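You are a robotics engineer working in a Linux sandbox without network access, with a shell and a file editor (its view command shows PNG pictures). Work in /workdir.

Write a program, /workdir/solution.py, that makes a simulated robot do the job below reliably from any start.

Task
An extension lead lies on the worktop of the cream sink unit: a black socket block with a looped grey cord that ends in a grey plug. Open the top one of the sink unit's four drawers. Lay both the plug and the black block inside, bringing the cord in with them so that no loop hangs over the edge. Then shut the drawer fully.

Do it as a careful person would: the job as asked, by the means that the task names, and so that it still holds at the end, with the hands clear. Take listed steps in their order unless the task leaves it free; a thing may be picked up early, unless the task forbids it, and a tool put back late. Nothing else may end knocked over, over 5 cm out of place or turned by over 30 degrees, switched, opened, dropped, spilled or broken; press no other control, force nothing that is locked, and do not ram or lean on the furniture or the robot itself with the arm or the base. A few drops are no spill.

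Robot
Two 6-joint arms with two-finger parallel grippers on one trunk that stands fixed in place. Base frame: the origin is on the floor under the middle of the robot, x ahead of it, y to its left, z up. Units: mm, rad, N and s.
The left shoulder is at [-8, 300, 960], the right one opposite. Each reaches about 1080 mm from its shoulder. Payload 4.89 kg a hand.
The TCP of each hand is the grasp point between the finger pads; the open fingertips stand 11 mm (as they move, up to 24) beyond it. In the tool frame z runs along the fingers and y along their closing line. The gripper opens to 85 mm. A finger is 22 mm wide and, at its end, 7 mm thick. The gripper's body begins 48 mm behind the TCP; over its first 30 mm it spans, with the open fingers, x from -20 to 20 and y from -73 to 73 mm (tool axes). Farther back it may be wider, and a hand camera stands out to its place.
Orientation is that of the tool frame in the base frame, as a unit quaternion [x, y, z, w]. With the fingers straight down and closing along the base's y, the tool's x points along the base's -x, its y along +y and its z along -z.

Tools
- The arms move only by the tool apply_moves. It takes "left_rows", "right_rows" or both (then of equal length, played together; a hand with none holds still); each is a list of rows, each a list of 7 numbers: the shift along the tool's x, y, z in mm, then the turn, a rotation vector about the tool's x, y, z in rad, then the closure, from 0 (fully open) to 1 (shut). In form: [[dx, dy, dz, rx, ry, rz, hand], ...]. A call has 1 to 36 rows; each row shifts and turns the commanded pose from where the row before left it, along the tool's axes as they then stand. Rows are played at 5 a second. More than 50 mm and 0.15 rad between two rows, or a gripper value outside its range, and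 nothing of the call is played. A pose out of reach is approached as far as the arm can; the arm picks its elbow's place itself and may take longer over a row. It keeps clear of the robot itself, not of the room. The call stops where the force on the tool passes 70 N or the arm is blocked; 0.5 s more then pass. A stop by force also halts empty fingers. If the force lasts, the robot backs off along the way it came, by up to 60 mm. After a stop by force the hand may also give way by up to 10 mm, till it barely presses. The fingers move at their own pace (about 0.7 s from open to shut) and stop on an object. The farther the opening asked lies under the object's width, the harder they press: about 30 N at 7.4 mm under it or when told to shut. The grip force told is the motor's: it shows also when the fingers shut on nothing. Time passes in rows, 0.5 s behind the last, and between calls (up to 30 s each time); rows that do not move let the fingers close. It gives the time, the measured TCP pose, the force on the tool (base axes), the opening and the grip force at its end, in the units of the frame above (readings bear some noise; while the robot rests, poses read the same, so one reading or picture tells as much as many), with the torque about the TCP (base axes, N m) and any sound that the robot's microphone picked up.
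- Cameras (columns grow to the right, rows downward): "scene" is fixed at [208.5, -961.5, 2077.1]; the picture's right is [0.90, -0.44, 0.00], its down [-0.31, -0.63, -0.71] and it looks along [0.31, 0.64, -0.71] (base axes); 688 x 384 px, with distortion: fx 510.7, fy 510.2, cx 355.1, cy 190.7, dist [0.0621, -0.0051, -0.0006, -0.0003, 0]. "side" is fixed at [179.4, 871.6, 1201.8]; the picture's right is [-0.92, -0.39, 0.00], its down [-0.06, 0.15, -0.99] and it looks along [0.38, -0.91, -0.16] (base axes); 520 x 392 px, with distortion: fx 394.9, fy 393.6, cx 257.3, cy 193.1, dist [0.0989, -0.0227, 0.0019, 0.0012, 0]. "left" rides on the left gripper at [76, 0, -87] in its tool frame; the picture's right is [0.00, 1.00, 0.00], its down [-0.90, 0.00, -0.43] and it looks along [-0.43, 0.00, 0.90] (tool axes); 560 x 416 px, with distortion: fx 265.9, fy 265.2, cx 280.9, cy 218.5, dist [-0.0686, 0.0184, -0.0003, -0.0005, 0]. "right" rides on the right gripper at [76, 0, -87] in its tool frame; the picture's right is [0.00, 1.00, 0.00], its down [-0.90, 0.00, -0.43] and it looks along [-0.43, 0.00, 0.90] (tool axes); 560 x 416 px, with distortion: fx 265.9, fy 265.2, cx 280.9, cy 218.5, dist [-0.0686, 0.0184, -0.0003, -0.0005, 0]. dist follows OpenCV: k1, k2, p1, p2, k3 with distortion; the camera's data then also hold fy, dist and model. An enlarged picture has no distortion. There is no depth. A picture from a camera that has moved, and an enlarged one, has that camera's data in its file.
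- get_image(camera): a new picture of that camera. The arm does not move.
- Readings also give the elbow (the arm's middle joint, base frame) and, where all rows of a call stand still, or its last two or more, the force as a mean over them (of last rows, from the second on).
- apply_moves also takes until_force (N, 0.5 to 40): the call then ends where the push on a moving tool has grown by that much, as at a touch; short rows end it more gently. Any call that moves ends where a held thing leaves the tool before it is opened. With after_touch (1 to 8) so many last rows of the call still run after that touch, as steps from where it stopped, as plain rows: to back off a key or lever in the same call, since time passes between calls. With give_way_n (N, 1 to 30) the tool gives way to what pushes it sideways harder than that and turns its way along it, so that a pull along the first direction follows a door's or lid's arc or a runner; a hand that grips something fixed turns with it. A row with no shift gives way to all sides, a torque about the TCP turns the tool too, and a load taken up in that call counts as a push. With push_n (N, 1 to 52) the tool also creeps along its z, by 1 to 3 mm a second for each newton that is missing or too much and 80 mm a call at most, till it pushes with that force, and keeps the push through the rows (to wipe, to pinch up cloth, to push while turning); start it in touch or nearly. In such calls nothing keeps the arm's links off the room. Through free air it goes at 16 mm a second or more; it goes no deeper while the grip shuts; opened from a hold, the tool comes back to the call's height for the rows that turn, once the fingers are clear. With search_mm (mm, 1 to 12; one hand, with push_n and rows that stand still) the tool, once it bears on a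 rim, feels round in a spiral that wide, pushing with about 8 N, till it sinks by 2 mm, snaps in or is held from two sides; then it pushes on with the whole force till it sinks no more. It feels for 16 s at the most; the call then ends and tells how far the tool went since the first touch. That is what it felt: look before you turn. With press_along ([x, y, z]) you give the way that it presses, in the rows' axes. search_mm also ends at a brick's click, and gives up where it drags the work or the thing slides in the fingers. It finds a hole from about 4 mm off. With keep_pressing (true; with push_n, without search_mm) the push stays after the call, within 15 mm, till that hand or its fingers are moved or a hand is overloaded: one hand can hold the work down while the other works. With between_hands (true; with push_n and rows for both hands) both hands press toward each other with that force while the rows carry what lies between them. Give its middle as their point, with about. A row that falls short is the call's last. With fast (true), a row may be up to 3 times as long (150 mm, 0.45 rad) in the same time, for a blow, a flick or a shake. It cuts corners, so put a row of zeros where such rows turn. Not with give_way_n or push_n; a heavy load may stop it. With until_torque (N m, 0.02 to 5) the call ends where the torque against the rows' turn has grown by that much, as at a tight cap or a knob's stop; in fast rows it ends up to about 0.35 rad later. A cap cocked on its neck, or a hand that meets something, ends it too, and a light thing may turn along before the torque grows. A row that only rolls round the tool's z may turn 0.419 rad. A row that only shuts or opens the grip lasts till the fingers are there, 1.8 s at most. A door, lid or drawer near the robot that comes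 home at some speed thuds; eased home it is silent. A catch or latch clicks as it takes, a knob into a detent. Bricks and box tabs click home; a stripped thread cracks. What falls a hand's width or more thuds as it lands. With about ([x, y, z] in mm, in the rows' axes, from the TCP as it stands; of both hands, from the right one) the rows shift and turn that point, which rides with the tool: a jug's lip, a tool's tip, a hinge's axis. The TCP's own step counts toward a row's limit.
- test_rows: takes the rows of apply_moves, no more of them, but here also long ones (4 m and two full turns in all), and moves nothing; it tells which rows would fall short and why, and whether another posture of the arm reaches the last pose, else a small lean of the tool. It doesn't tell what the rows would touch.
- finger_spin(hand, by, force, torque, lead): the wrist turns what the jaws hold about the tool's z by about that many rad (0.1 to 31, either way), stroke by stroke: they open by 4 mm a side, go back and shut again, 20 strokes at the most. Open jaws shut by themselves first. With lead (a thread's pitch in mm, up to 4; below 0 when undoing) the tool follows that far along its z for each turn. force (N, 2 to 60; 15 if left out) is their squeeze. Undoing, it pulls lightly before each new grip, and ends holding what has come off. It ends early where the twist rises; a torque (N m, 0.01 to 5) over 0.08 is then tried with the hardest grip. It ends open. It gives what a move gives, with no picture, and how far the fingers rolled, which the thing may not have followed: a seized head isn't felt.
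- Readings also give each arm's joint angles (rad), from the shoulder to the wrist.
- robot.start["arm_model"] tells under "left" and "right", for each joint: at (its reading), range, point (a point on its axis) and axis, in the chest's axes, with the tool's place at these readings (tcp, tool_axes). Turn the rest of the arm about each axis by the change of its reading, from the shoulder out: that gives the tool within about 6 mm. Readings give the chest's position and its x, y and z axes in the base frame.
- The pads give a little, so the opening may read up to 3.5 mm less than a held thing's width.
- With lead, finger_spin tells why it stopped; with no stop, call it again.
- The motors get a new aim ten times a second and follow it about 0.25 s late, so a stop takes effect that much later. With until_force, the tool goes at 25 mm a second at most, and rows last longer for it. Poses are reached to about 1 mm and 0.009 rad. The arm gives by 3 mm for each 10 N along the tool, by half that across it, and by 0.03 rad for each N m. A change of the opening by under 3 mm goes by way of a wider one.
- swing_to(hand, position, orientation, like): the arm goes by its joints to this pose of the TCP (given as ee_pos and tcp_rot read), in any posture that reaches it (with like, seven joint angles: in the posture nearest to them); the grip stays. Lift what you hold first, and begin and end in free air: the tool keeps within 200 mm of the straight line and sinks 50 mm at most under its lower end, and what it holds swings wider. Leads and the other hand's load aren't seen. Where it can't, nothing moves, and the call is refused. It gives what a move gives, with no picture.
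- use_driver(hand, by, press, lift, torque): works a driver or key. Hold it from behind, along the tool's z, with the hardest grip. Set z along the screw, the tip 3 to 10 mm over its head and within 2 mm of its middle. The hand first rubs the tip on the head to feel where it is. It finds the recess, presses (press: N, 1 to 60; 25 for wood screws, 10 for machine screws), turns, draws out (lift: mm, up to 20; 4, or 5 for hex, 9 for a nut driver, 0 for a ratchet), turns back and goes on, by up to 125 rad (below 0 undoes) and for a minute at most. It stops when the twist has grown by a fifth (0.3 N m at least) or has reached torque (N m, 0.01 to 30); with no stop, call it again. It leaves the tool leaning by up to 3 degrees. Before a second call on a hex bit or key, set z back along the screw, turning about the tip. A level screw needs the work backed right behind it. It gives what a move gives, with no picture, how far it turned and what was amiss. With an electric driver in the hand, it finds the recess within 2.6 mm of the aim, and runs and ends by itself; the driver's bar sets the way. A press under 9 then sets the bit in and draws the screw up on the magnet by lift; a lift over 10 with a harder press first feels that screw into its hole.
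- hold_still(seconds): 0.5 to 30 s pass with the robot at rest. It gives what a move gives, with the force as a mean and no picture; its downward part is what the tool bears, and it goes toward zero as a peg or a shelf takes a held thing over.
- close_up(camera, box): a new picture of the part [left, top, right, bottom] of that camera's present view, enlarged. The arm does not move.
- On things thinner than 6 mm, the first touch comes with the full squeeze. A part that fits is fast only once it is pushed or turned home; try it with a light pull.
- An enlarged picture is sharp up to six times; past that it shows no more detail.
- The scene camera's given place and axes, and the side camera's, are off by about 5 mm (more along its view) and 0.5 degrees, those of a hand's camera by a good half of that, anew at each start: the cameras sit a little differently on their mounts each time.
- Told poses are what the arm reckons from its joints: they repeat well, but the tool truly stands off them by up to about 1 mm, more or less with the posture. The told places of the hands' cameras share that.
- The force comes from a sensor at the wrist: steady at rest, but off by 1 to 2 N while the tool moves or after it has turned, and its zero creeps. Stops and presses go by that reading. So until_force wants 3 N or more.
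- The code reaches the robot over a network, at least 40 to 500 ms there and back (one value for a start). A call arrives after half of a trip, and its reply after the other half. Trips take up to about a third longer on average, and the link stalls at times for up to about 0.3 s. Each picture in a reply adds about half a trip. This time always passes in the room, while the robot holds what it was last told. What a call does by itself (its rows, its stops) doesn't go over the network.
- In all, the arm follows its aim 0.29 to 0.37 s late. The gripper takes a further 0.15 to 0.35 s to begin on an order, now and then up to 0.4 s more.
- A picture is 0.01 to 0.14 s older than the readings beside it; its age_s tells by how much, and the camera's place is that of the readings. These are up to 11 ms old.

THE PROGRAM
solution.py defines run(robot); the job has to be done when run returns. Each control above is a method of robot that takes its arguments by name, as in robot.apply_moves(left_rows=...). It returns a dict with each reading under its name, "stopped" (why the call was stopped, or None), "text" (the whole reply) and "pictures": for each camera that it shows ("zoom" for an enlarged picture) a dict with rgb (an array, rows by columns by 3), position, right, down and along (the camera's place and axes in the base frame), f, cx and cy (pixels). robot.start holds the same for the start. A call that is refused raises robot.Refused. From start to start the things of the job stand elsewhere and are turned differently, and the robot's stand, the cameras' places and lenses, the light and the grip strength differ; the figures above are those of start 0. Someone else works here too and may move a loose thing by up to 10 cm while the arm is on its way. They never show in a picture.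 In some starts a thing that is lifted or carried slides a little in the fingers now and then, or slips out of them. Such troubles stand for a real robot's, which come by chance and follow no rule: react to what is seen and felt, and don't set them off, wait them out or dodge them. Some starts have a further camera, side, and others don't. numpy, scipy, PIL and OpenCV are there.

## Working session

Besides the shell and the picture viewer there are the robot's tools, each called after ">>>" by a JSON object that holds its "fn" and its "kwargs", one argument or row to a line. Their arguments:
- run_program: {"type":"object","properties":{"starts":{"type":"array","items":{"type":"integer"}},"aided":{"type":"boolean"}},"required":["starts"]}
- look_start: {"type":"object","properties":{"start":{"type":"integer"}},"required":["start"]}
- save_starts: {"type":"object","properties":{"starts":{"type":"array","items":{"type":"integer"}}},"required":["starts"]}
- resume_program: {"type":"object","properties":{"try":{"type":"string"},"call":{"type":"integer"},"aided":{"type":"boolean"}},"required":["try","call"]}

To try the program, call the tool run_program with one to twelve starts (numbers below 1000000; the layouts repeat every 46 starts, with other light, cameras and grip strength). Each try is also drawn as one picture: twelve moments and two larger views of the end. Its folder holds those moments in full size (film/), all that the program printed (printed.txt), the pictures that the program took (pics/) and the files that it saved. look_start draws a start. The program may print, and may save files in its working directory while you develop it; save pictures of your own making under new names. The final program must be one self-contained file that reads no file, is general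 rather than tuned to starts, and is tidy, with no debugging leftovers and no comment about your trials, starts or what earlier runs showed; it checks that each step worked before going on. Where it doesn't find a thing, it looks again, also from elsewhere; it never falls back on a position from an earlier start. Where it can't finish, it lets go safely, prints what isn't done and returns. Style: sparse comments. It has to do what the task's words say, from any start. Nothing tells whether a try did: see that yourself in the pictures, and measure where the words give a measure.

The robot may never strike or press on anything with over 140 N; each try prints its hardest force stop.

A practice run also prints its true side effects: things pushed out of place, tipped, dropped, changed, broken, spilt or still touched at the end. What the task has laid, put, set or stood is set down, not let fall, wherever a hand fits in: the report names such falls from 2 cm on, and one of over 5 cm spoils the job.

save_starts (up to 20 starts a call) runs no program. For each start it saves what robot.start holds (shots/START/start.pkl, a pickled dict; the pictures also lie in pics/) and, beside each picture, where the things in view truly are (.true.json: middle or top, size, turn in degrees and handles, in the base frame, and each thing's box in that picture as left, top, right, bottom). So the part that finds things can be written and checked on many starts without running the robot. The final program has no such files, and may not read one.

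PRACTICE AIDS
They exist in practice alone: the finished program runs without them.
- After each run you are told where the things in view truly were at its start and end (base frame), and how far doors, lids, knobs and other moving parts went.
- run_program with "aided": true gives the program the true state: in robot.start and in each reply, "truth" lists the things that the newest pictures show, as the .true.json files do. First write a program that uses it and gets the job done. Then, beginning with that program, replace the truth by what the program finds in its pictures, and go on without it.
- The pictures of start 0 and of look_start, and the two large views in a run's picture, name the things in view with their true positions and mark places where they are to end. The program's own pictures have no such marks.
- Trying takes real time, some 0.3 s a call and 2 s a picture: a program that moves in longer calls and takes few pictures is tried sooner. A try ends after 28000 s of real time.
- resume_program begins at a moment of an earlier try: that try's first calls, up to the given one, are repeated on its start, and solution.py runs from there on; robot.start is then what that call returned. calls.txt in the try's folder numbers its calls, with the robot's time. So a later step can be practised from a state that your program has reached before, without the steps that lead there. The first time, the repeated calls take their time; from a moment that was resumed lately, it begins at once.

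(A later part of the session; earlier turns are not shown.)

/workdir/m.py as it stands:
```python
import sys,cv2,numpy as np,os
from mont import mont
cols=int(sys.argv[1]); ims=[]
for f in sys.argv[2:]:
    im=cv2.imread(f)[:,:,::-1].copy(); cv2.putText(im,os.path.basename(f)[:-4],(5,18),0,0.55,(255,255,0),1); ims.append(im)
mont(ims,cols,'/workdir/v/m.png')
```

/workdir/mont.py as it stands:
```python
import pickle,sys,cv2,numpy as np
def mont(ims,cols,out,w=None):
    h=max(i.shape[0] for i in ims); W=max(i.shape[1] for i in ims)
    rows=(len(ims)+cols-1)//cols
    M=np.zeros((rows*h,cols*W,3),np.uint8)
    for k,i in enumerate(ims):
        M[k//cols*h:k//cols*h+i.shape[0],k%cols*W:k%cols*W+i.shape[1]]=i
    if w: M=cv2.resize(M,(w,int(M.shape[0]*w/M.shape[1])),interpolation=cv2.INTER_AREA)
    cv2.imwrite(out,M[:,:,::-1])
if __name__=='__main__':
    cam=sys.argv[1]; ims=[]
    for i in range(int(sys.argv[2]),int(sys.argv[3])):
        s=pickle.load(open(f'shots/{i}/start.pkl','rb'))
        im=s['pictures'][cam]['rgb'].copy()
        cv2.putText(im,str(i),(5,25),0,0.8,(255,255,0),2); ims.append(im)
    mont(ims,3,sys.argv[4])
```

```bash
cd /workdir/dev; cat c_block.py d_cord.py e_plug.py; cat cv.py t40.py off.py; cat ../lg.sh
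```

```text
# ---------------------------------------------------------------- the block

def rounded(x0, x1, half_width, radius, heights):
    a = np.radians(np.arange(0, 360, 15) + 7.5)
    x = np.where(np.cos(a) > 0, x1 - radius, x0 + radius) + radius * np.cos(a)
    y = np.sign(np.sin(a)) * (half_width - radius) + radius * np.sin(a)
    return np.vstack([np.column_stack([x, y, np.full_like(x, z)]) for z in heights])


BLOCK_SHAPE = np.vstack([rounded(-66.3, 66.3, 35, 18.5, (-19, 1.5)), rounded(-59, 59, 28, 12, (-23,)),
                         rounded(-60.5, 30, 20, 20, (21.5,)), rounded(32, 60, 18, 6, (22,)),
                         rounded(35, 57, 10, 2, (29.5,))])


class Block(Pose):
    """x runs to the cord's end of the block and z out of its sockets."""

    def moved(self, step):
        return Block(self.place + step[:3], Rotation.from_rotvec(step[3:]).as_matrix() @ self.axes)

    def gap_to(self, points):
        return np.linalg.norm(np.maximum(np.abs(self.from_base(points)) - [67.5, 36, 23], 0), axis=-1)

    def outline(self, picture, count=64):
        """Points of the shape on its outline in the picture, their pixels and the outward normals."""
        px = picture.project(self.to_base(BLOCK_SHAPE))
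        hull = cv2.convexHull(px.astype(np.float32), returnPoints=False)[:, 0]
        hull = np.append(hull, hull[0])
        run = np.r_[0, np.cumsum(np.linalg.norm(np.diff(px[hull], axis=0), axis=1))]
        at = np.linspace(0, run[-1], count, endpoint=False)
        points = np.column_stack([np.interp(at, run, BLOCK_SHAPE[hull, k]) for k in range(3)])
        px = picture.project(self.to_base(points))
        normals = (np.roll(px, -1, 0) - np.roll(px, 1, 0))[:, ::-1] * [1, -1]
        return points, px, normals / (np.linalg.norm(normals, axis=1, keepdims=True) + 1e-9)


def block_edges(pictures, sink_unit, block, reach):
    """Where each picture shows the block's outline, and how many points of it were in view."""
    matches, expected = [], 0
    for picture in pictures:
        if picture.depth(block.place) < 90:
            continue
        points, px, normals = block.outline(picture)
        scale = picture.focal[0] / picture.depth(block.place)
        offset, rise = picture.edge_near(px, normals, int(np.ceil(reach * scale)))
        found = px + offset[:, None] * normals
        shown = picture.shows(px, 6) & picture.shows(px + 6 * normals) & ~sink_unit.hides(picture, block.to_base(points) + 8 * UP)
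        good = shown & (rise > 0.08) & (sample(picture.grey, found - 3 * normals) < 0.45)
        expected += shown.sum()
        matches.append((picture, points[good], found[good], normals[good] / scale))
    return matches, expected


def fit_block(pictures, sink_unit, block, reaches):
    """Refines the block's pose; also gives the share of its outline that the pictures bear out."""
    def gaps(pose):
        return np.concatenate([((picture.project(pose.to_base(points)) - found) * normals).sum(1)
                               for picture, points, found, normals in matches] + [[]])

    size = np.diag([1, 1, 1, 0.02, 0.02, 0.02])
    for reach in reaches:
        matches, expected = block_edges(pictures, sink_unit, block, reach)
        for _ in range(3):
            now = gaps(block)
            slopes = np.column_stack([gaps(block.moved(0.1 * step)) - now for step in size]) / 0.1
            weighted = slopes.T / (1 + (4 * now / reach) ** 2)
            block = block.moved(size @ np.linalg.solve(weighted @ slopes + np.eye(6), -weighted @ now))
    return block, np.sum(1 / (1 + (gaps(block) / 1.2) ** 2)) / max(expected, 40)


def carve(pictures, sink_unit, points, image_of):
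    """For each picture its values at these points; NaN where it, or all the others, cannot see them."""
    values = []
    for picture in pictures:
        px = picture.project(points)
        shown = picture.shows(px) & (picture.depth(points) > 60) & ~sink_unit.hides(picture, points)
        values.append(np.where(shown, sample(image_of(picture), px), np.nan))
    return np.where(np.isfinite(values).sum(0) < 2, np.nan, values)


def place_block(pictures, sink_unit, place, yaw):
    """The best fit of the block from all the ways that it may lie at about this place and heading."""
    def rated(block, fit):
        lowest = block.to_base(BLOCK_SHAPE)[:, 2].min() - (place[2] - 23)
        return block, fit * np.interp(lowest, (-15, -3, 12, 40), (0.5, 1, 1, 0.6))

    tries = [Block(place + UP * lift, turn(UP, yaw + end) @ turn((1, 0, 0), roll)) for end in (0, 180)
             for roll, lift in ((0, 0), (180, 8), (130, 12), (-130, 12), (75, 15), (-75, 15))]
    def ranked(blocks, reaches):
        return sorted((rated(*fit_block(pictures, sink_unit, block, reaches)) for block in blocks), key=lambda fit: -fit[1])

    best = ranked([block for block, _ in ranked(tries, (16, 10, 6))[:5]], (6, 4, 4))[0]
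    if best[1] < 0.25:
        return best
    slab = best[0].to_base((0, 0, -12))
    tries = [best[0].axes @ turn(UP, end) @ turn((1, 0, 0), roll) for end in (0, 180) for roll in (0, 22, -22)]
    tries = [Block(slab + 12 * axes[:, 2], axes) for axes in tries]
    return max(best, ranked(tries, (4, 4, 4))[0], key=lambda fit: fit[1])


def find_block(pictures, sink_unit, plane):
    """The block, looked for near a level grid of points 5 mm apart, and how well it fits."""
    darkness = carve(pictures, sink_unit, plane, lambda picture: np.clip((0.6 - picture.grey) / 0.35, 0, 1))
    dark = (np.nansum(darkness, 0) / (np.isfinite(darkness).sum(0) + 0.3)) ** 3
    best = None, 0.0
    for _ in range(4):
        mass = cv2.GaussianBlur(dark, (0, 0), 5, borderType=cv2.BORDER_CONSTANT)
        if mass.max() < 0.1 or best[1] > 0.5:
            break
        place = plane[np.unravel_index(np.argmax(mass), mass.shape)]
        for _ in range(3):
            near = np.linalg.norm(plane - place, axis=2) < 85
            weights = (dark * near).ravel() + 1e-9
            place = np.average(plane.reshape(-1, 3), 0, weights)
        along = np.linalg.eigh(np.cov(plane.reshape(-1, 3)[:, :2].T, aweights=weights))[1][:, 1]
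        best = max(best, place_block(pictures, sink_unit, place, azimuth(along)), key=lambda fit: fit[1])
        dark[near] = 0
    return best


# ---------------------------------------------------------------- the cord

def shifted(image, by):
    matrix = np.array([[1, 0, by[0]], [0, 1, by[1]]], float)
    return cv2.warpAffine(image, matrix, image.shape[1::-1], flags=cv2.INTER_LINEAR | cv2.WARP_INVERSE_MAP,
                          borderMode=cv2.BORDER_REPLICATE)


def on_furniture(picture, sink_unit, px, across):
    """Which of these line pixels lie along a straight edge of the unit."""
    found = np.zeros(len(px), bool)
    for a, b, radius in sink_unit.edges():
        points = sink_unit.to_base(np.linspace(a, b, int(np.linalg.norm(np.subtract(a, b)) / 3) + 2))
        line = picture.project(points)
        ways = np.gradient(line, axis=0)
        shown = picture.inside(line, -20) & (picture.depth(points) > 60) & ~sink_unit.hides(picture, points + 8 * UP)
        if shown.any():
            gap, k = cKDTree(line[shown]).query(px)
            ways = ways[shown][k] / (np.linalg.norm(ways[shown][k], axis=1, keepdims=True) + 1e-9)
            found |= ((gap < 2 + radius * picture.focal[0] / picture.depth(points[shown][k]))
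                      & (np.abs((ways * across).sum(1)) < 0.17))
    return found


def find_lines(picture, sink_unit):
    """Middle pixels of thin grey lines, and maps of the distance to them and of their angle."""
    y, x = np.mgrid[-9:10, -9:10]
    both = np.dstack([np.clip(picture.tint, -0.3, 2.5), picture.log])
    strength, angle = np.zeros_like(picture.log), np.zeros_like(picture.log)
    for a in np.arange(12) * np.pi / 12:
        across = np.array([-np.sin(a), np.cos(a)])
        kernel = np.exp(-((x * np.cos(a) + y * np.sin(a)) / 3.5) ** 2 / 2 - (x * across[0] + y * across[1]) ** 2 / 1.5)
        smooth = cv2.filter2D(both, -1, kernel / kernel.sum())
        for half in (3.5, 5.5, 8.5):
            core = (smooth + shifted(smooth, across * half * 0.25) + shifted(smooth, -across * half * 0.25)) / 3
            one, other = shifted(smooth, across * half), shifted(smooth, -across * half)
            above, below = core - np.maximum(one, other), np.minimum(one, other) - core
            value = (np.maximum(above[..., 0], 0.7 * below[..., 0] * (core[..., 0] > 0.7)).clip(0) * (core[..., 0] < 1.7)
                     + below[..., 1].clip(0, 0.2) * np.interp(core[..., 0], (0.05, 0.25, 1.0, 1.4), (0, 1, 1, 0)))
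            angle[value > strength] = a
            strength = np.maximum(strength, value, dtype=np.float32)
    doubled = cv2.GaussianBlur(strength[..., None] ** 2 * np.dstack([np.cos(2 * angle), np.sin(2 * angle)]), (0, 0), 2)
    angle = np.arctan2(doubled[..., 1], doubled[..., 0]) / 2
    strength = cv2.GaussianBlur(strength, (0, 0), 1.0)
    strength -= cv2.medianBlur((255 * strength.clip(0, 1)).astype(np.uint8), 25) * (1.3 / 255)
    px = np.argwhere((strength > 0.09) & (picture.free > 0))[:, ::-1]
    across = np.column_stack([-np.sin(angle[px[:, 1], px[:, 0]]), np.cos(angle[px[:, 1], px[:, 0]])])
    peak = np.all([sample(strength, px) >= sample(strength, px + k * across) for k in (-2, -1, 1, 2)], 0)
    px, across = px[peak], across[peak]
    px = px[~on_furniture(picture, sink_unit, px, across)]
    middles = np.zeros(strength.shape, np.uint8)
    middles[px[:, 1], px[:, 0]] = 1
    count, labels = cv2.connectedComponents(cv2.dilate(middles, np.ones((2, 2))))
    middles &= ndimage.sum(strength * middles, labels, np.arange(count))[labels] > 3.5
    return np.argwhere(middles)[:, ::-1].astype(float), cv2.distanceTransform(1 - middles, cv2.DIST_L2, 5), doubled


def line_planes(picture, doubled, px):
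    """Normals of the planes through the camera that hold the picture's lines at these pixels."""
    value = sample(doubled, px)
    angle = np.arctan2(value[:, 1], value[:, 0]) / 2
    normals = np.cross(picture.rays(px), picture.rays(px + np.column_stack([np.cos(angle), np.sin(angle)])))
    return normals / np.linalg.norm(normals, axis=1, keepdims=True)


def find_cord(pictures, sink_unit, heights, allowed):
    """Points on thin lines that the pictures agree on, and the lines' directions there."""
    lines = [find_lines(picture, sink_unit) for picture in pictures]
    found = []
    for index, own in enumerate(pictures):
        starts = lines[index][0][::2]
        if not len(starts):
            continue
        points = np.stack([own.at_height(starts, z) for z in heights], 1).reshape(-1, 3)
        ray = np.repeat(np.arange(len(starts)), len(heights))
        keep = allowed(points)
        points, ray = points[keep], ray[keep]
        if not len(points):
            continue
        pixels = [picture.project(points) for picture in pictures]
        shown = np.array([picture.shows(px) for picture, px in zip(pictures, pixels)])
        near = shown * np.array([np.exp(-(sample(line[1], px) * picture.depth(points) / picture.focal[0] / 5) ** 2)
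                                 for picture, px, line in zip(pictures, pixels, lines)])
        keep = near.sum(0) > 2.2
        if not keep.any():
            continue
        points, ray = points[keep], ray[keep]
        shown = shown[:, keep] & ~np.array([sink_unit.hides(picture, points) for picture in pictures])
        near = near[:, keep] * shown * shown[index]
        planes = np.array([line_planes(picture, line[2], np.clip(px[keep], -50, 700))
                           for picture, px, line in zip(pictures, pixels, lines)])
        ways = np.linalg.eigh(np.einsum("vn,vni,vnj->nij", near, planes, planes))[1][..., 0]
        votes = (near * np.exp(-(np.einsum("vni,ni->vn", planes, ways) / 0.2) ** 2)).sum(0)
        score = votes - 0.5 * shown.sum(0)
        order = np.lexsort((-score, ray))
        best = order[np.r_[True, np.diff(ray[order]) > 0]]
        best = best[(score[best] > 0) & (votes[best] > 2.2)]
        found.append(np.column_stack([points[best], ways[best], np.full(len(best), index)]))
    found = np.vstack(found + [np.zeros((0, 7))])
    near = cKDTree(found[:, :3]).query_ball_point(found[:, :3], 6.0)
    found = found[np.array([len(set(found[others, 6])) >= 3 for others in near], bool)]
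    return chain_up(found[:, :3], found[:, 3:6])


def chain_up(points, ways, step=8.0):
    """Follows the points along their directions; gives the longer runs as rows of evenly spaced points."""
    if not len(points):
        return []
    tree, unused = cKDTree(points), np.ones(len(points), bool)
    chains = []
    for seed in np.argsort(-tree.query_ball_point(points, 8.0, return_length=True)):
        if not unused[seed]:
            continue
        halves, hits = [], 0
        for way in (ways[seed], -ways[seed]):
            place, half, missed = points[seed], [], 0
            while missed <= 2:
                ahead = place + way * step
                near = np.array(tree.query_ball_point(ahead, 7.0 + missed), int)
                near = near[unused[near] & (np.abs(ways[near] @ way) > 0.7)]
                missed = missed + 1 if len(near) < 3 else 0
                if not missed:
                    own = unit(np.sign(ways[near] @ way) @ ways[near])
                    aside = points[near].mean(0) - ahead
                    ahead = ahead + aside - own * np.dot(aside, own)
                    unused[near[(points[near] - ahead) @ own < 0]] = False
                    way, hits = unit(own + 0.5 * unit(ahead - place)), hits + 1
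                place = ahead
                half.append(place)
            halves.append(half[:-missed])
        unused[seed] = False
        chain = np.array(halves[0][::-1] + [points[seed]] + halves[1])
        if hits >= max(4, 0.6 * len(chain)):
            unused[np.concatenate(tree.query_ball_point(chain, 6.0)).astype(int)] = False
            chains.append(ndimage.gaussian_filter1d(chain, 0.7, axis=0, mode="nearest"))
    return chains


def attached(chains, ends, reach=90.0):
    """The chains that hang together with the lead's ends, with gaps up to reach, and all the long ones."""
    kept, rest = [chain for chain in chains if len(chain) > 15], [chain for chain in chains if len(chain) <= 15]
    while rest:
        tree = cKDTree(np.vstack([*ends, *(chain[[0, -1]] for chain in kept)]))
        near = [tree.query(chain[[0, -1]])[0].min() < reach for chain in rest]
        if not any(near):
            break
        kept += [chain for chain, close in zip(rest, near) if close]
        rest = [chain for chain, close in zip(rest, near) if not close]
    return kept


# ---------------------------------------------------------------- the plug

PLUG_RADIUS = 17.0
BLOB_RADII = np.array([5.0, 7.0, 10.0, 14.0, 20.0, 28.0])


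def blob_maps(picture):
    """For each of BLOB_RADII, how much a grey patch of that radius stands out on the ground around each pixel."""
    grey = np.where(picture.tint > 4, 0, np.maximum(picture.tint, -0.6 * picture.tint - 0.5).clip(0, 1.6))
    out = np.hypot(*np.mgrid[-12:13, -12:13])
    maps = []
    for radius in BLOB_RADII:
        small, known = (cv2.resize(image.astype(np.float32), None, fx=5 / radius, fy=5 / radius,
                                   interpolation=cv2.INTER_AREA) for image in (grey, picture.ground))
        thick = cv2.morphologyEx(small, cv2.MORPH_OPEN, cv2.getStructuringElement(cv2.MORPH_ELLIPSE, (5, 5)))

        def mean_in(image, kernel, least):
            total, area = (cv2.filter2D(k, -1, kernel / kernel.sum(), borderType=cv2.BORDER_CONSTANT)
                           for k in (image * known, known))
            return total / np.maximum(area, least)

        value = mean_in((small + 2 * thick) / 3, out <= 4, 0.6) - 1.3 * mean_in(thick, (out > 8) & (out <= 12), 0.2)
        maps.append(cv2.resize(value, (picture.width, picture.height)))
    return maps


def find_plug(pictures, sink_unit, heights, allowed):
    """The plug's place, and how well the pictures agree on it."""
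    maps = [blob_maps(picture) for picture in pictures]

    def score(points):
        total, count = 0.0, 0
        for picture, own in zip(pictures, maps):
            px, depth = picture.project(points), np.maximum(picture.depth(points), 1)
            shown = picture.shows(px, 6) & (depth > 60) & ~sink_unit.hides(picture, points)
            size = np.abs(np.log(PLUG_RADIUS * picture.focal[0] / depth / BLOB_RADII[:, None])).argmin(0)
            total, count = total + shown * np.choose(size, [sample(one, px) for one in own]).clip(0, 1), count + shown
        return total / np.maximum(count + 0.5, 3) * allowed(points)

    rays = [np.zeros((1, 3))]
    for picture, own in zip(pictures, maps):
        best = np.max(own, 0) * picture.free
        px = np.argwhere((best == cv2.dilate(best, np.ones((15, 15)))) & (best > 0.35))[:, ::-1]
        rays += [picture.at_height(px, z) for z in heights if len(px)]
    rays = np.vstack(rays)
    place = rays[np.argmax(score(rays))]
    for _ in range(2):
        around = place + np.mgrid[-12:13:3, -12:13:3, -18:19:3].reshape(3, -1).T
        values = score(around)
        place = np.average(around, 0, np.maximum(values - 0.85 * values.max(), 1e-9))
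    return place, values.max()


def cord_exit(pictures, place, chains):
    """The heading at which the cord leaves the plug."""
    ways = np.array([(turn(UP, a) @ turn((0, 1, 0), dip))[:, 0] for a in range(0, 360, 10) for dip in (-10, 5, 20, 35)])
    spokes = place + ways[:, None] * np.array([[25], [30], [35], [40]])
    votes = 0
    for picture in pictures:
        px = picture.project(spokes)
        clear = np.linalg.norm(np.cross(spokes - place, unit(place - picture.place)), axis=-1) > 25
        ground = picture.shows(px) & (sample(picture.ground, px) > 0)
        if ground.any():
            tint = sample(picture.tint, px)
            votes = votes + clear * ground * ((tint - np.median(tint[ground])).clip(0, 0.6) - 0.15)
    votes = np.broadcast_to(votes, spokes.shape[:2]).sum(1).reshape(36, -1).max(1)
    for chain in chains:
        out, along = chain - place, np.gradient(chain, axis=0)
        far = np.linalg.norm(out, axis=1) + 1e-9
        radial = np.abs((out * along).sum(1)) > 0.85 * far * np.linalg.norm(along, axis=1)
        for way in out[radial & (far > 24) & (far < 60)]:
            votes[int(round(azimuth(way) / 10)) % 36] += min(len(chain), 12) / 3
    return 10 * np.argmax(ndimage.gaussian_filter1d(votes, 0.8, mode="wrap"))
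# cv.py RUN start:look ... : the logged chains drawn on two of the look's pictures
from off import *
exec(src(*ALL[:-1]))
np.set_printoptions(precision=0,suppress=True,linewidth=200)
run=sys.argv[1]; rows=[]
W=[int(k) for k in os.environ.get('W','0,2,5').split(',')]
for a in sys.argv[2:]:
    i,k=map(int,a.split(':'))
    d,L=runlog(run,i); e=[e for e in L if e['what']=='look'][k]
    U=Unit(*e['unit'][0],e['unit'][1]); P=logpics(Picture,d,e); ims=[]
    if os.environ.get('V'):
        for ch in e['chains']: print(len(ch),U.from_base(ch[[0,len(ch)//2,-1]]).tolist().__repr__() and U.from_base(ch[[0,len(ch)//2,-1]]).ravel())
    for p in [P[w] for w in W]:
        im=np.clip(p.rgb*(200/np.percentile(p.rgb,90)),0,255).astype(np.uint8).copy()
        for ch in e['chains']:
            for q,c in zip(p.project(ch),hcol(ch[:,2],770,1000)): cv2.circle(im,tuple(int(k) for k in q),1,c,-1)
        for t in e['ends'].values():
            if t: cv2.circle(im,tuple(int(k) for k in p.project(t[1])),5,(255,0,255),1)
        cv2.putText(im,a,(5,15),0,0.5,(255,255,0)); ims.append(im[:330,40:520])
    rows.append(np.hstack(ims))
cv2.imwrite('/workdir/v/m.png',np.vstack(rows)[...,::-1])
# re-read a logged look and plan: RUN start:look ...
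from off import *
exec(src(*ALL[:-1]))
def note(what,job,**kw): print('  ',what,' '.join('%s=%s'%(k,str(v).replace('np.float64','').replace('array','')[:170] if not isinstance(v,float) else round(v,2)) for k,v in kw.items()))
np.set_printoptions(precision=0,suppress=True,linewidth=200)
run=sys.argv[1]
for a in sys.argv[2:]:
    i,k=map(int,a.split(':'))
    d,L=runlog(run,i); e=[e for e in L if e['what']=='look'][k]
    U=Unit(*e['unit'][0],float(os.environ.get('TRAVEL',e['unit'][1]))); P=logpics(Picture,d,e)
    for p in P: p.balance(U)
    t=time.time(); S=Scene(U,cKDTree(NOWHERE)); S.read(P,e['kw']['level'])
    print(a,{k:round(float(v),2) for k,v in S.sure.items()},[t and U.from_base(t.place) for t in S.ends.values()],S.way_clear()@U.axes,'%.1fs'%(time.time()-t))
    t=time.time(); plan=S.plan(['block','plug'])
    if plan: S.feed_in({h:m.down for h,m in plan[0].items()},plan[1])
    else:
        for n in S.ends:
            r=S.plan_pull(n,NOWHERE); print('   pull',n,[len(S.grasps_of(h,n)) for h in HANDS],r and (r[0],U.from_base(r[1].pose.place),U.from_base(r[2].place)))
    print('   %.1fs'%(time.time()-t))
    if os.environ.get('G'):
        p=S.ends['plug']; T={t['name']:t for t in e['truth']}
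        print('plug dir',azimuth(p.axes[:,0]),'logged',azimuth(e['ends']['plug'][2][:,0]))
        near=S.cord[np.linalg.norm(S.cord-p.place,axis=1)<50]; print(p.from_base(near).tolist().__len__(),p.from_base(near)[:14].ravel())
        for g in S.grasps_of('right','plug')[:4]: print(round(g.cost,2),cord_in_way(g,S.cord),g.pose.axes[:,2].round(2).tolist(),p.from_base(g.pose.place),azimuth(g.pose.axes[:,1])-azimuth(p.axes[:,1]))
import glob,json,time,sys,pickle,os
import tl
from ortho import survey,unitframe,mont
def src(*names):
    return ''.join(open('/workdir/dev/'+n+'.py').read() for n in names)
import numpy as np
def block_truth(T):
    B=T['extension block']; S=T.get('extension block switch'); c=np.array(B['centre'])
    if not S: return c,None
    x=np.array(S['axis']); x/=np.linalg.norm(x); d=np.array(S['pivot'])-c; z=d-x*(d@x); z/=np.linalg.norm(z)
    return c,np.c_[x,np.cross(z,x),z]
def grid(U,ur,vr,z,cell=5.):
    u,v=np.meshgrid(np.arange(*ur,cell),np.arange(*vr,cell),indexing='ij')
    return U.to_base(np.stack([u,v,np.full_like(u,z)],-1))
import cv2
def hcol(z,lo,hi):
    return cv2.applyColorMap(np.clip((np.asarray(z)-lo)/(hi-lo)*255,0,255).astype(np.uint8)[:,None],cv2.COLORMAP_JET)[:,0,::-1].tolist()
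def topview(U,pts,lo,hi,ur=(-60,640),vr=(-380,700),res=2.5,bg=None):
    im=np.full((int((ur[1]-ur[0])/res),int((vr[1]-vr[0])/res),3),40,np.uint8) if bg is None else bg
    q=U.from_base(pts)
    if len(q):
        for p,c in zip(q,hcol(q[:,2],lo,hi)): cv2.circle(im,(int((vr[1]-p[1])/res),int((ur[1]-p[0])/res)),1,c,-1)
    return im
def chainview(U,chains,lo,hi,ur=(-60,640),vr=(-380,700),res=2.5,bg=None):
    im=np.full((int((ur[1]-ur[0])/res),int((vr[1]-vr[0])/res),3),40,np.uint8) if bg is None else bg
    for ch in chains:
        q=U.from_base(ch); px=[(int((vr[1]-p[1])/res),int((ur[1]-p[0])/res)) for p in q]
        for a,b,c in zip(px,px[1:],hcol(q[:,2],lo,hi)): cv2.line(im,a,b,c,2)
        for e in (px[0],px[-1]): cv2.circle(im,e,2,(255,255,255),-1)
    return im
ALL=('a_head','b_pic','c_block','d_cord','e_plug','f_body','f2_plan','f3_scene','g_job','z_dbg')
def runlog(run,i):
    d=f'/workdir/runs/{run}_start{i}/'
    return d,pickle.load(open(d+'log.pkl','rb'))
def handpics(d):
    return [f for f in sorted(glob.glob(d+'pics/*.png')) if f.endswith(('left.png','right.png')) and not os.path.basename(f).startswith('000_')]
def logpics(Picture,d,e,idx=None):
    F=handpics(d); out=[]
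    for n in (e['pics'] if idx is None else idx):
        h='left' if F[n].endswith('left.png') else 'right'
        p=Picture(tl.load(F[n]),h,e['slack'][h]); p.n=n
        p.free=np.unpackbits(np.load(d+'free%03d.npy'%n))[:p.free.size].reshape(p.free.shape)
        out.append(p)
    return out
#!/bin/bash
# lg.sh RUN starts... : compact logs
r=$1; shift
for i in "$@"; do echo "== $i"; grep -v 'stage done=. lost=() gaps [0-9 ]*$' runs/${r}_start$i/log.txt | grep -v 'close name=plug sure=0.[5-9].* shift=\[-\?[0-4] -\?[0-4] -\?[0-9]\]' | grep -v 'close name=block sure=0.[5-9].* shift=\[-\?[0-1] -\?[0-1] -\?[0-1]\] turn=\[-\?[0-2] -\?[0-2] -\?[0-2]\]' | sed -e 's/ gaps 85 85//' -e 's/the force on the tool changed by as much as was asked; the commanded pose now l/force/' -e 's/stopped: stopped in //' | cut -c1-190; cat runs/${r}_start$i/printed.txt; done
```

```bash
cd /workdir; ./lg.sh 016 28 4 | cut -c1-260
```

```text
== 28
 36 opened travel=363 hand=right twist=[90 0 0] TRUE out360.5
 48 look level=910 sure=b0.60 p0.84 at=([320 25 939] [172 -211 935]) cord=1024 top=1002 TRUE [319 25 940] [163 -206 930] top1004 out360.5 SWITCH -8.8
 48 plan cost=5.60 moves=((left block 4.02 72 13 [-171 59 813]) (right plug 0.00 40 0.00 [-233 -187 792]))  SWITCH -8.8
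 82 take there=True short=(-0.44 -0.47) want=(72 40) gaps 72 46  SWITCH -8.4
 82 clear shift=[-55 -95 0] gaps 72 46  SWITCH -8.4
 86 feed length=246 room=189 rise=70 back=40 first=44 second=30 gaps 72 46  SWITCH -8.4
 88 stage done=0 lost=() gaps 72 46  SWITCH -8.4
 93 stage done=1 lost=() gaps 72 46  SWITCH -8.4
 96 stage done=2 lost=() gaps 72 46  SWITCH -8.4
 98 stage done=3 lost=() gaps 72 46  SWITCH -8.4
101 stage done=4 lost=() gaps 72 46  SWITCH -8.4
102 stage done=5 lost=() gaps 72 46  SWITCH -8.4
107 down hand=left z=0.67 gaps 72 46  SWITCH -8.4
112 down hand=right z=-0.03 gaps 72 46  SWITCH -8.4
130 look level=768 sure=b0.59 p0.89 at=([-139 74 798] [-233 -190 794]) cord=920 top=862 TRUE [-139 74 797] [-240 -187 788] top862 out360.4 SWITCH -7.1
146 cord hand=left at=[-53 197 872] to=[-123 210 804] cost=0.50 gaps 32 85  SWITCH -7.1
153 take there=True short=(0.67) want=(8) gaps 6 85  SWITCH -7.1
161 moved off=[-0 0 0] gaps 6 85  SWITCH -6.7
181 look level=768 sure=b0.51 p0.48 at=([34 148 805] None) cord=976 top=877 TRUE [29 149 796] [-135 -184 788] top879 out360.5 SWITCH -4.6
202 look level=910 sure=b0.51 p0.48 at=([34 148 805] None) cord=976 top=877 TRUE [29 149 796] [-135 -184 788] out360.5
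223 look level=910 sure=b0.51 p0.48 at=([34 148 805] None) cord=976 top=877 TRUE [29 149 796] [-135 -184 788] out360.5
Not done: no hand can get at the plug
== 4
 37 opened travel=463 hand=left twist=[90 -20 0] TRUE out462.1
 46 look level=910 sure=b0.72 p0.63 at=([95 22 940] [26 -303 934]) cord=1088 top=972 TRUE [94 23 938] [11 -298 928] top957 out462.1
 46 plan cost=inf moves=None 
 65 cord hand=left at=[49 -224 940] to=[153 -92 948] cost=4.57 gaps 32 85 
 71 take there=True short=(-0.58) want=(8) gaps 6 85 
 80 moved off=[-0 -0 1] gaps 6 85 
 92 look level=910 sure=b0.66 p0.83 at=([120 152 939] [129 -178 936]) cord=1008 top=983 TRUE [119 153 938] [123 -175 928] top956 out462.1
 92 plan cost=inf moves=None 
108 cord hand=left at=[102 247 989] to=[112 247 997] cost=2.28 gaps 32 85 
114 take there=True short=(0.44) want=(8) gaps 0 85 
126 look level=910 sure=b0.66 p0.85 at=([119 152 939] [129 -178 936]) cord=920 top=955 TRUE [119 153 938] [123 -175 928] top956 out462.1
126 plan cost=inf moves=None 
145 cord hand=left at=[120 280 965] to=[131 280 973] cost=1.97 gaps 32 85 
151 take there=True short=(-0.48) want=(8) gaps 6 85 
153 moved off=[0 -0 1] gaps 6 85 
167 look level=910 sure=b0.71 p0.84 at=([120 155 939] [128 -179 936]) cord=1016 top=971 TRUE [119 155 939] [123 -176 928] top957 out462.1
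167 plan cost=inf moves=None 
183 cord hand=left at=[132 274 964] to=[141 274 972] cost=1.85 gaps 32 85 
189 take there=True short=(0.18) want=(8) gaps 5 85 
191 moved off=[1 -0 0] gaps 5 85 
204 look level=910 sure=b0.69 p0.82 at=([121 157 939] [128 -177 936]) cord=1032 top=954 TRUE [119 158 938] [122 -175 928] top957 out462.1
204 plan cost=inf moves=None 
222 cord hand=left at=[137 250 961] to=[147 250 969] cost=1.21 gaps 32 85 
228 take there=True short=(0.18) want=(8) gaps 5 85 
230 moved off=[0 0 0] gaps 5 85 
244 look level=910 sure=b0.73 p0.83 at=([125 161 939] [127 -175 935]) cord=872 top=953 TRUE [123 162 939] [120 -172 928] top957 out462.1
244 plan cost=inf moves=None 
262 cord hand=left at=[158 291 962] to=[163 291 970] cost=2.12 gaps 32 85 
268 take there=True short=(0.33) want=(8) gaps 5 85 
270 moved off=[-0 -0 -0] gaps 5 85 
285 look level=910 sure=b0.75 p0.85 at=([126 163 939] [124 -173 935]) cord=880 top=963 TRUE [126 164 939] [118 -171 928] top957 out462.1
285 plan cost=inf moves=None 
303 cord hand=left at=[165 286 961] to=[169 286 969] cost=2.16 gaps 32 85 
309 take there=True short=(-0.28) want=(8) gaps 5 85 
311 moved off=[-0 0 1] gaps 5 85 
325 look level=910 sure=b0.75 p0.83 at=([130 164 939] [122 -171 936]) cord=872 top=970 TRUE [129 165 939] [116 -169 928] top958 out462.1
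325 plan cost=inf moves=None 
344 cord hand=left at=[167 274 965] to=[167 274 973] cost=1.98 gaps 32 85 
350 take there=True short=(0.62) want=(8) gaps 5 85 
352 moved off=[-0 0 0] gaps 5 85 
366 look level=910 sure=b0.76 p0.85 at=([128 167 939] [121 -169 935]) cord=896 top=968 TRUE [127 168 939] [114 -166 928] top957 out462.1
366 plan cost=8.79 moves=((left block 0.07 72 1.70 [-148 90 789]) (right plug 7.58 40 49 [-298 -170 797])) 
378 close name=plug sure=0.48 shift=[-1 -1 0] turn=[0 0 0] 
389 take there=True short=(-0.42 -0.57) want=(72 40) gaps 73 48 
389 clear shift=[0 0 0] gaps 73 48 
389 feed length=262 room=210 rise=70 back=43 first=40 second=30 gaps 73 48 
405 down hand=left z=1.04 gaps 73 48 
409 down hand=right z=0.46 gaps 73 48 
423 look level=768 sure=b0.61 p0.83 at=([-143 86 800] [-297 -203 794]) cord=1032 top=853 TRUE [-144 88 800] [-302 -198 786] top856 out462.0
436 cord hand=left at=[-104 260 868] to=[-103 195 804] cost=0.94 gaps 32 85 
442 take there=True short=(1.11) want=(8) gaps 13 85 
   row 3 (left hand): forcei l([-1 1 -0] [-104 261 867])
444 moved off=[-47 46 63] gaps 12 85 
456 look level=768 sure=b0.61 p0.84 at=([-143 86 800] [-297 -203 794]) cord=952 top=853 TRUE [-144 88 800] [-302 -198 786] top856 out462.1
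469 cord hand=left at=[-101 260 869] to=[-103 195 804] cost=0.88 gaps 32 85 
475 take there=True short=(1.53) want=(8) gaps 12 85 
   row 2 (left hand): forcei l([-1 1 -1] [-101 261 868])
477 moved off=[-45 48 64] gaps 12 85 
490 look level=768 sure=b0.59 p0.83 at=([-144 87 800] [-297 -203 794]) cord=944 top=854 TRUE [-144 88 800] [-302 -198 786] top857 out462.1
504 cord hand=left at=[-96 260 864] to=[-103 195 804] cost=0.50 gaps 32 85 
510 take there=True short=(-0.23) want=(8) gaps 14 85 
   row 3 (left hand): forcei l([-0 0 0] [-97 261 864])
512 moved off=[-42 52 60] gaps 14 85 
526 look level=768 sure=b0.60 p0.82 at=([-145 87 800] [-298 -203 794]) cord=984 top=854 TRUE [-145 88 800] [-303 -198 786] top857 out463.5
542 cord hand=right at=[-120 256 865] to=[-103 180 804] cost=1.32 gaps 85 32 
548 take there=True short=(-5.80) want=(8) gaps 85 6 
555 moved off=[-1 0 0] gaps 85 6 
571 look level=768 sure=b0.61 p0.79 at=([-132 8 798] [-329 -230 797]) cord=1024 top=824 TRUE [-133 8 798] [-332 -228 786] top815 out463.5
   SHORT 584 left (5.57 0.01) [431 -233 959] ["left joints allow a turn about the tool's z of: [3.142, -2.967]"]
   TEXT heard: click 
   row 10 (left hand): force l([-2 -2 -1] [8 1 806])
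613 shut travel=2.87 force=(-1.80 -1.60 -0.60) gaps 22 85 TRUE out-0.0
```

```bash
cd /workdir/dev; python3 cv.py 016 28:1 28:2; ls ../runs/016_start28
```

```text
calls.txt
film
film.png
free000.npy
free001.npy
free002.npy
free003.npy
free004.npy
free005.npy
free006.npy
free007.npy
free008.npy
free009.npy
free010.npy
free011.npy
free012.npy
free013.npy
free014.npy
free015.npy
free016.npy
free017.npy
free018.npy
free019.npy
free020.npy
free021.npy
free022.npy
free023.npy
free024.npy
free025.npy
free026.npy
free027.npy
free028.npy
free029.npy
free030.npy
free031.npy
free032.npy
free033.npy
free034.npy
free035.npy
log.pkl
log.txt
pics
printed.txt
solution.py
```

View /workdir/v/m.png

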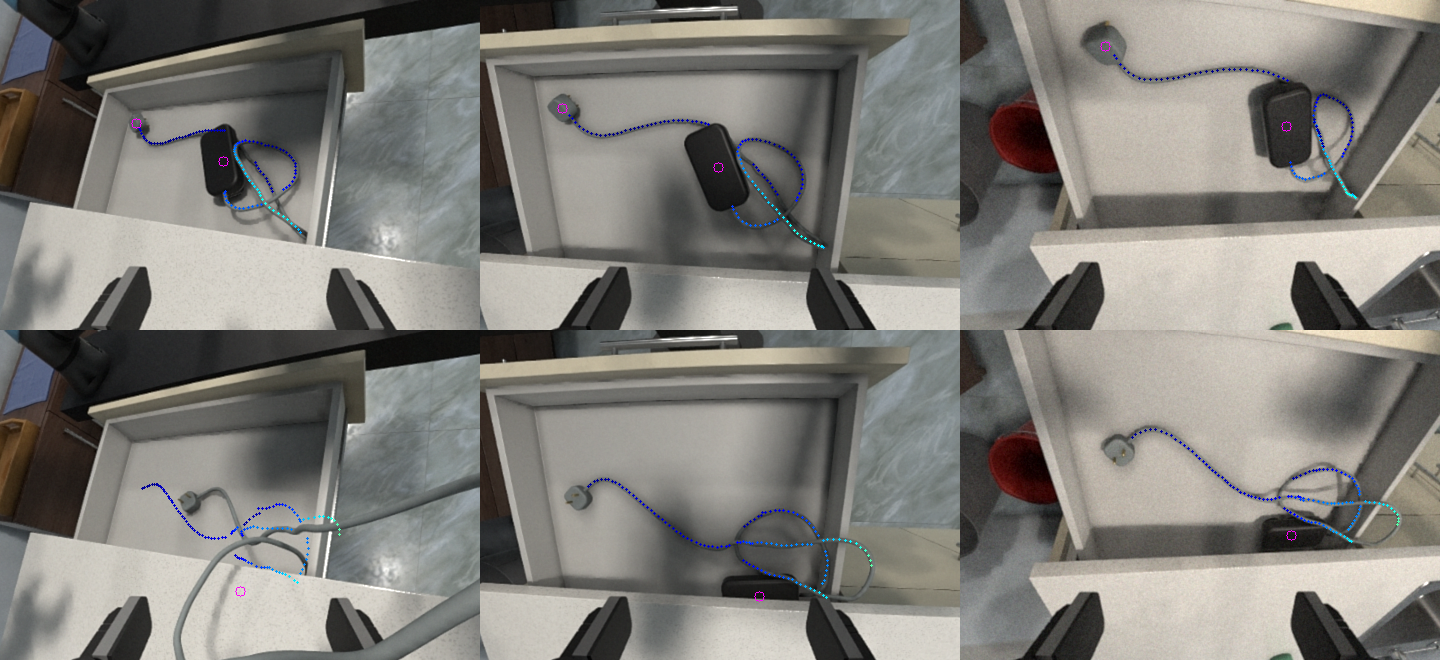

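```bash
cd /workdir; ls runs/016_start28/pics | grep png | tr '\n' ' '; sed -n 50,75p runs/016_start28/calls.txt | cut -c1-170
```

```text
000_left.png 000_right.png 000_scene.png 000_side.png 002_left.png 003_right.png 018_left.png 019_right.png 022_left.png 023_right.png 025_left.png 026_right.png 030_left.png 031_right.png 033_left.png 034_right.png 044_scene.png 047_scene.png 049_scene.png 063_left.png 064_right.png 067_left.png 068_right.png 070_left.png 072_right.png 084_scene.png 089_left.png 090_right.png 092_left.png 093_right.png 095_left.png 096_right.png 100_left.png 101_right.png 103_left.png 104_right.png 106_left.png 107_right.png 110_left.png 111_right.png 113_left.png 114_right.png 116_left.png 117_right.png 50 123.5 s get_image
51 126.3 s apply_moves
52 126.7 s get_image
53 127.3 s get_image
54 129.7 s apply_moves
55 130.1 s get_image
56 130.8 s get_image
57 139.7 s apply_moves
58 144.4 s apply_moves
59 146.2 s apply_moves
60 147.8 s apply_moves
61 151.1 s apply_moves
62 153.1 s apply_moves
63 157.3 s apply_moves
64 161.4 s apply_moves
65 161.8 s get_image
66 163.8 s apply_moves
67 167.7 s apply_moves
68 172.7 s apply_moves
69 173.2 s get_image
70 173.8 s get_image
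71 177.1 s apply_moves
72 177.5 s get_image
73 178.1 s get_image
74 181.4 s apply_moves
75 181.8 s get_image
```

```bash
cd /workdir; P=runs/016_start28/pics; python3 m.py 3 $P/084_scene.png $P/089_left.png $P/090_right.png $P/092_left.png $P/067_left.png $P/070_left.png
```

```text
(no output)
```

View /workdir/v/m.png

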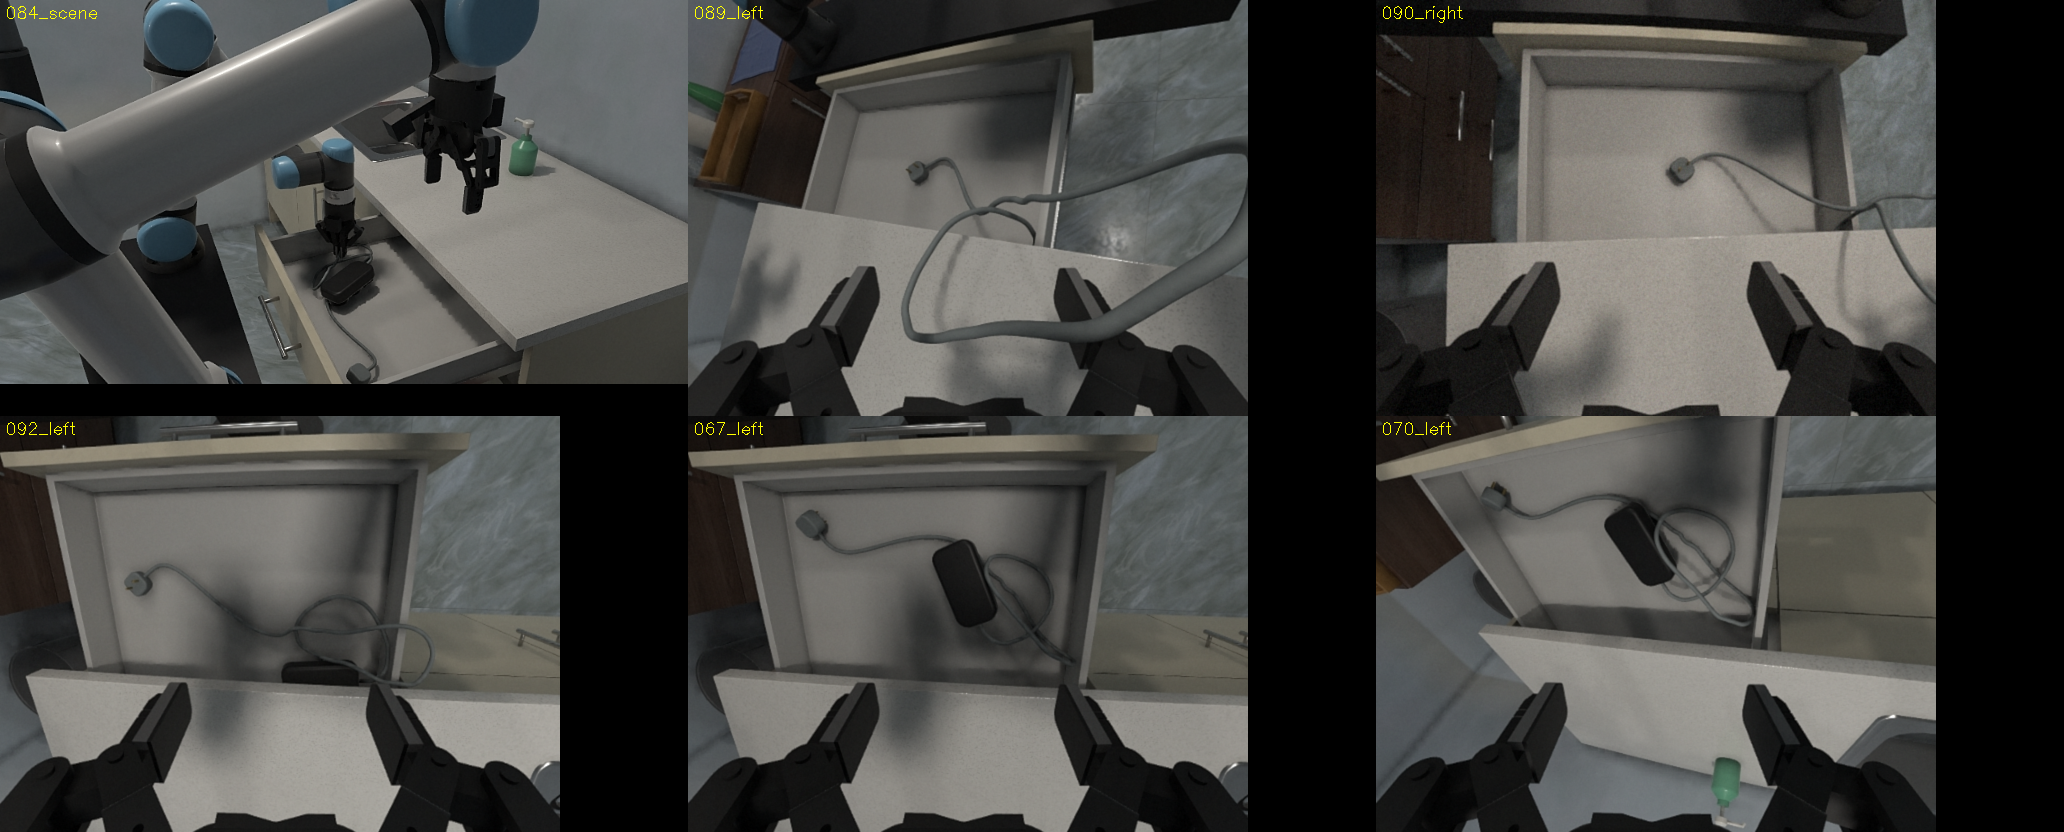

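```bash
cd /workdir; cat runs/016_start33/log.txt | cut -c1-200; echo; cat runs/014_start9/log.txt | cut -c1-200 | head -24; echo; grep -h "take there" runs/01[2456]_start*/log.txt | grep -v "want=(8)" | sed 's/.*want=//' | sort | uniq -c | sort -k2 | awk '{printf "%s; ", $0}'
```

```text
 35 opened travel=464 hand=left twist=[90 0 0] gaps 85 85 TRUE out462.2
 44 look level=910 sure=b0.74 p0.90 at=([97 265 951] [85 -123 934]) cord=1080 top=999 gaps 85 85 TRUE [97 265 950] [76 -121 927] top966 out462.2
 44 plan cost=2.15 moves=((left block 0.79 72 6.56 [-238 148 801]) (right plug 0.83 40 0.00 [-122 -169 796])) gaps 85 85 
 58 close name=block sure=0.69 shift=[0 0 -1] turn=[0 -1 0] gaps 85 85 
 58 close name=plug sure=0.83 shift=[-0 -0 0] turn=[0 0 0] gaps 85 85 
 70 take there=True short=(0.03 -0.90) want=(72 40) gaps 76 45 
 70 clear shift=[0 0 0] gaps 76 45 
 70 feed length=181 room=167 rise=70 back=0 first=50 second=30 gaps 76 45 
 72 stage done=0 lost=() gaps 60 46 
 76 stage done=1 lost=() gaps 60 46 
 78 stage done=2 lost=() gaps 59 46 
   stopped: stopped in row 4 (left hand): the held thing left the tool; the commanded pose is now the measured one l([-1 0 -2] [-230 148 968]) r([0 0 -3] [-132 -170 904])
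   TEXT heard: thud 
 80 stage done=3 lost=(left) gaps 18 46 
 89 stage done=3 lost=() gaps 85 45 
 90 stage done=4 lost=() gaps 85 45 
 92 stage done=5 lost=() gaps 85 45 
 95 down hand=right z=6.20 gaps 85 45 
110 look level=768 sure=b0.54 p0.88 at=([-295 155 800] [-111 -212 794]) cord=912 top=819 gaps 85 85 TRUE [-294 157 810] [-118 -216 784] top821 out462.2
   stopped: stopped in row 11 (left hand): the force on the tool changed by as much as was asked; the commanded pose now l l([-4 1 -0] [12 -1 805])
   TEXT heard: click 
152 shut travel=-1.33 force=(-3.80 0.90 -0.10) gaps 22 85 TRUE out-0.0

 27 opened travel=362 hand=left gaps 38 85 TRUE out360.4
 40 look level=910 sure=b0.72 p0.90 at=([297 74 937] [153 -44 938]) cord=976 top=942 gaps 85 85 TRUE [296 75 937] [150 -42 930] top941 out360.4
 40 plan cost=5.15 moves=((left block 3.58 72 12 [-92 15 797]) (right plug 0.00 40 0.00 [-125 -169 795])) gaps 85 85 
 55 close name=block sure=0.73 shift=[-0 0 0] turn=[-1 -1 -0] gaps 85 85 
 55 close name=plug sure=0.85 shift=[9 5 -4] turn=[0 0 0] gaps 85 85 
 68 take there=True short=(0.28 -0.05) want=(72 40) gaps 75 41 
 68 feed length=160 room=96 rise=70 back=49 first=30 second=18 gaps 75 41 
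 70 stage done=0 lost=() gaps 75 41 
   stopped: stopped in row 9 (left hand): the held thing left the tool; the commanded pose is now the measured one l([2 2 -2] [125 51 974]) r([2 0 -2] [30 -91 978])
 73 stage done=1 lost=(left) gaps 0 41 
 79 stage done=0 lost=() gaps 85 41 
113 down hand=right z=42 gaps 85 41 
127 look level=768 sure=b0.36 p0.48 at=(None None) cord=400 top=941 gaps 85 85 TRUE [234 68 937] [62 -76 930] out360.4
147 look level=910 sure=b0.74 p0.90 at=([235 68 937] [63 -78 937]) cord=1520 top=941 gaps 85 85 TRUE [234 68 937] [62 -76 930] top941 out360.4
147 plan cost=2.56 moves=((left block 1.28 72 6.36 [-107 60 792]) (right plug 0.00 40 0.00 [-107 -165 794])) gaps 85 85 
162 close name=block sure=0.69 shift=[-0 0 -1] turn=[-1 -2 -0] gaps 85 85 
162 close name=plug sure=0.66 shift=[1 1 -3] turn=[0 0 0] gaps 85 85 
175 take there=True short=(0.17 -0.25) want=(72 40) gaps 74 40 
175 feed length=147 room=94 rise=70 back=35 first=50 second=30 gaps 74 40 
176 stage done=0 lost=() gaps 74 40 
181 stage done=1 lost=() gaps 74 40 
184 stage done=2 lost=() gaps 74 40 
186 stage done=3 lost=() gaps 74 40 
188 stage done=4 lost=() gaps 74 40 

      1 (40) gaps 85 46 ;       1 (46 40) gaps 46 43 ;       1 (46 40) gaps 46 48 ;       1 (46 40) gaps 48 46 ;       2 (72 40) gaps 72 40 ;       3 (72 40) gaps 72 41 ;       1 (72 40) gaps 72 42 ;       1 (72 40) gaps 72 43 ;       4 (72 40) gaps 72 44 ;       1 (72 40) gaps 72 45  SWITCH -7.4;       3 (72 40) gaps 72 46 ;       1 (72 40) gaps 72 46  SWITCH -8.4;       1 (72 40) gaps 72 47 ;       2 (72 40) gaps 72 48 ;       1 (72 40) gaps 72 49 ;       1 (72 40) gaps 73 24 ;       1 (72 40) gaps 73 30 ;       1 (72 40) gaps 73 40 ;       2 (72 40) gaps 73 42 ;       1 (72 40) gaps 73 44 ;       2 (72 40) gaps 73 48 ;       1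 (72 40) gaps 74 40 ;       1 (72 40) gaps 74 44 ;       1 (72 40) gaps 74 45 ;       1 (72 40) gaps 74 46 ;       1 (72 40) gaps 74 48 ;       1 (72 40) gaps 75 41 ;       1 (72 40) gaps 76 40 ;       1 (72 40) gaps 76 45 ;       1 (72 40) gaps 76 46 ; 
```

```bash
cd /workdir; grep -H "lost=(l\|lost=(r\|thud" runs/01[2456]_start*/log.txt | cut -c1-160; grep -h "shut travel" runs/01[2456]_start*/log.txt | sed 's/.*travel=//; s/force.*TRUE//' | tr '\n' ';'
```

```text
runs/014_start9/log.txt: 73 stage done=1 lost=(left) gaps 0 41 
runs/015_start16/log.txt:   TEXT heard: thud 
runs/016_start33/log.txt:   TEXT heard: thud 
runs/016_start33/log.txt: 80 stage done=3 lost=(left) gaps 18 46 
1.63  out-0.0;1.70  out-0.0;2.52  out-0.0;2.30  out-0.0;-0.46  out-0.0;-0.96  out-0.0;0.60  out-0.0;-0.03  out-0.0;-1.25  out-0.0;0.68  out-0.0;-1.10  out-0.0;-0.01  out-0.0;-3.92  out-0.0;1.59  out-0.0;125  out125.1;126  out124.9;125  out124.9;126  out125.0;124  out124.9;125  out124.9;125  out125.0;125  out124.9;125  out125.0;126  out125.0;126  out125.1;124  out125.1;126  out125.0;-0.16  out-0.0;-1.57  out-0.0;-0.02  out-0.0;-0.02  out-0.0;-1.87  out-0.0;0.89  out-0.0;0.34  out-0.0;1.51  out-0.0;1.05  out-0.0;-1.10  out-0.0;-0.57  out-0.0;-1.85  out-0.0;1.50  out-0.0;0.75  out-0.0;-1.08  out-0.0;-1.14  out-0.0;0.27  out-0.0;-1.33  out-0.0;-1.11  out-0.0;-3.57  out-0.0;2.87  out-0.0;
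```

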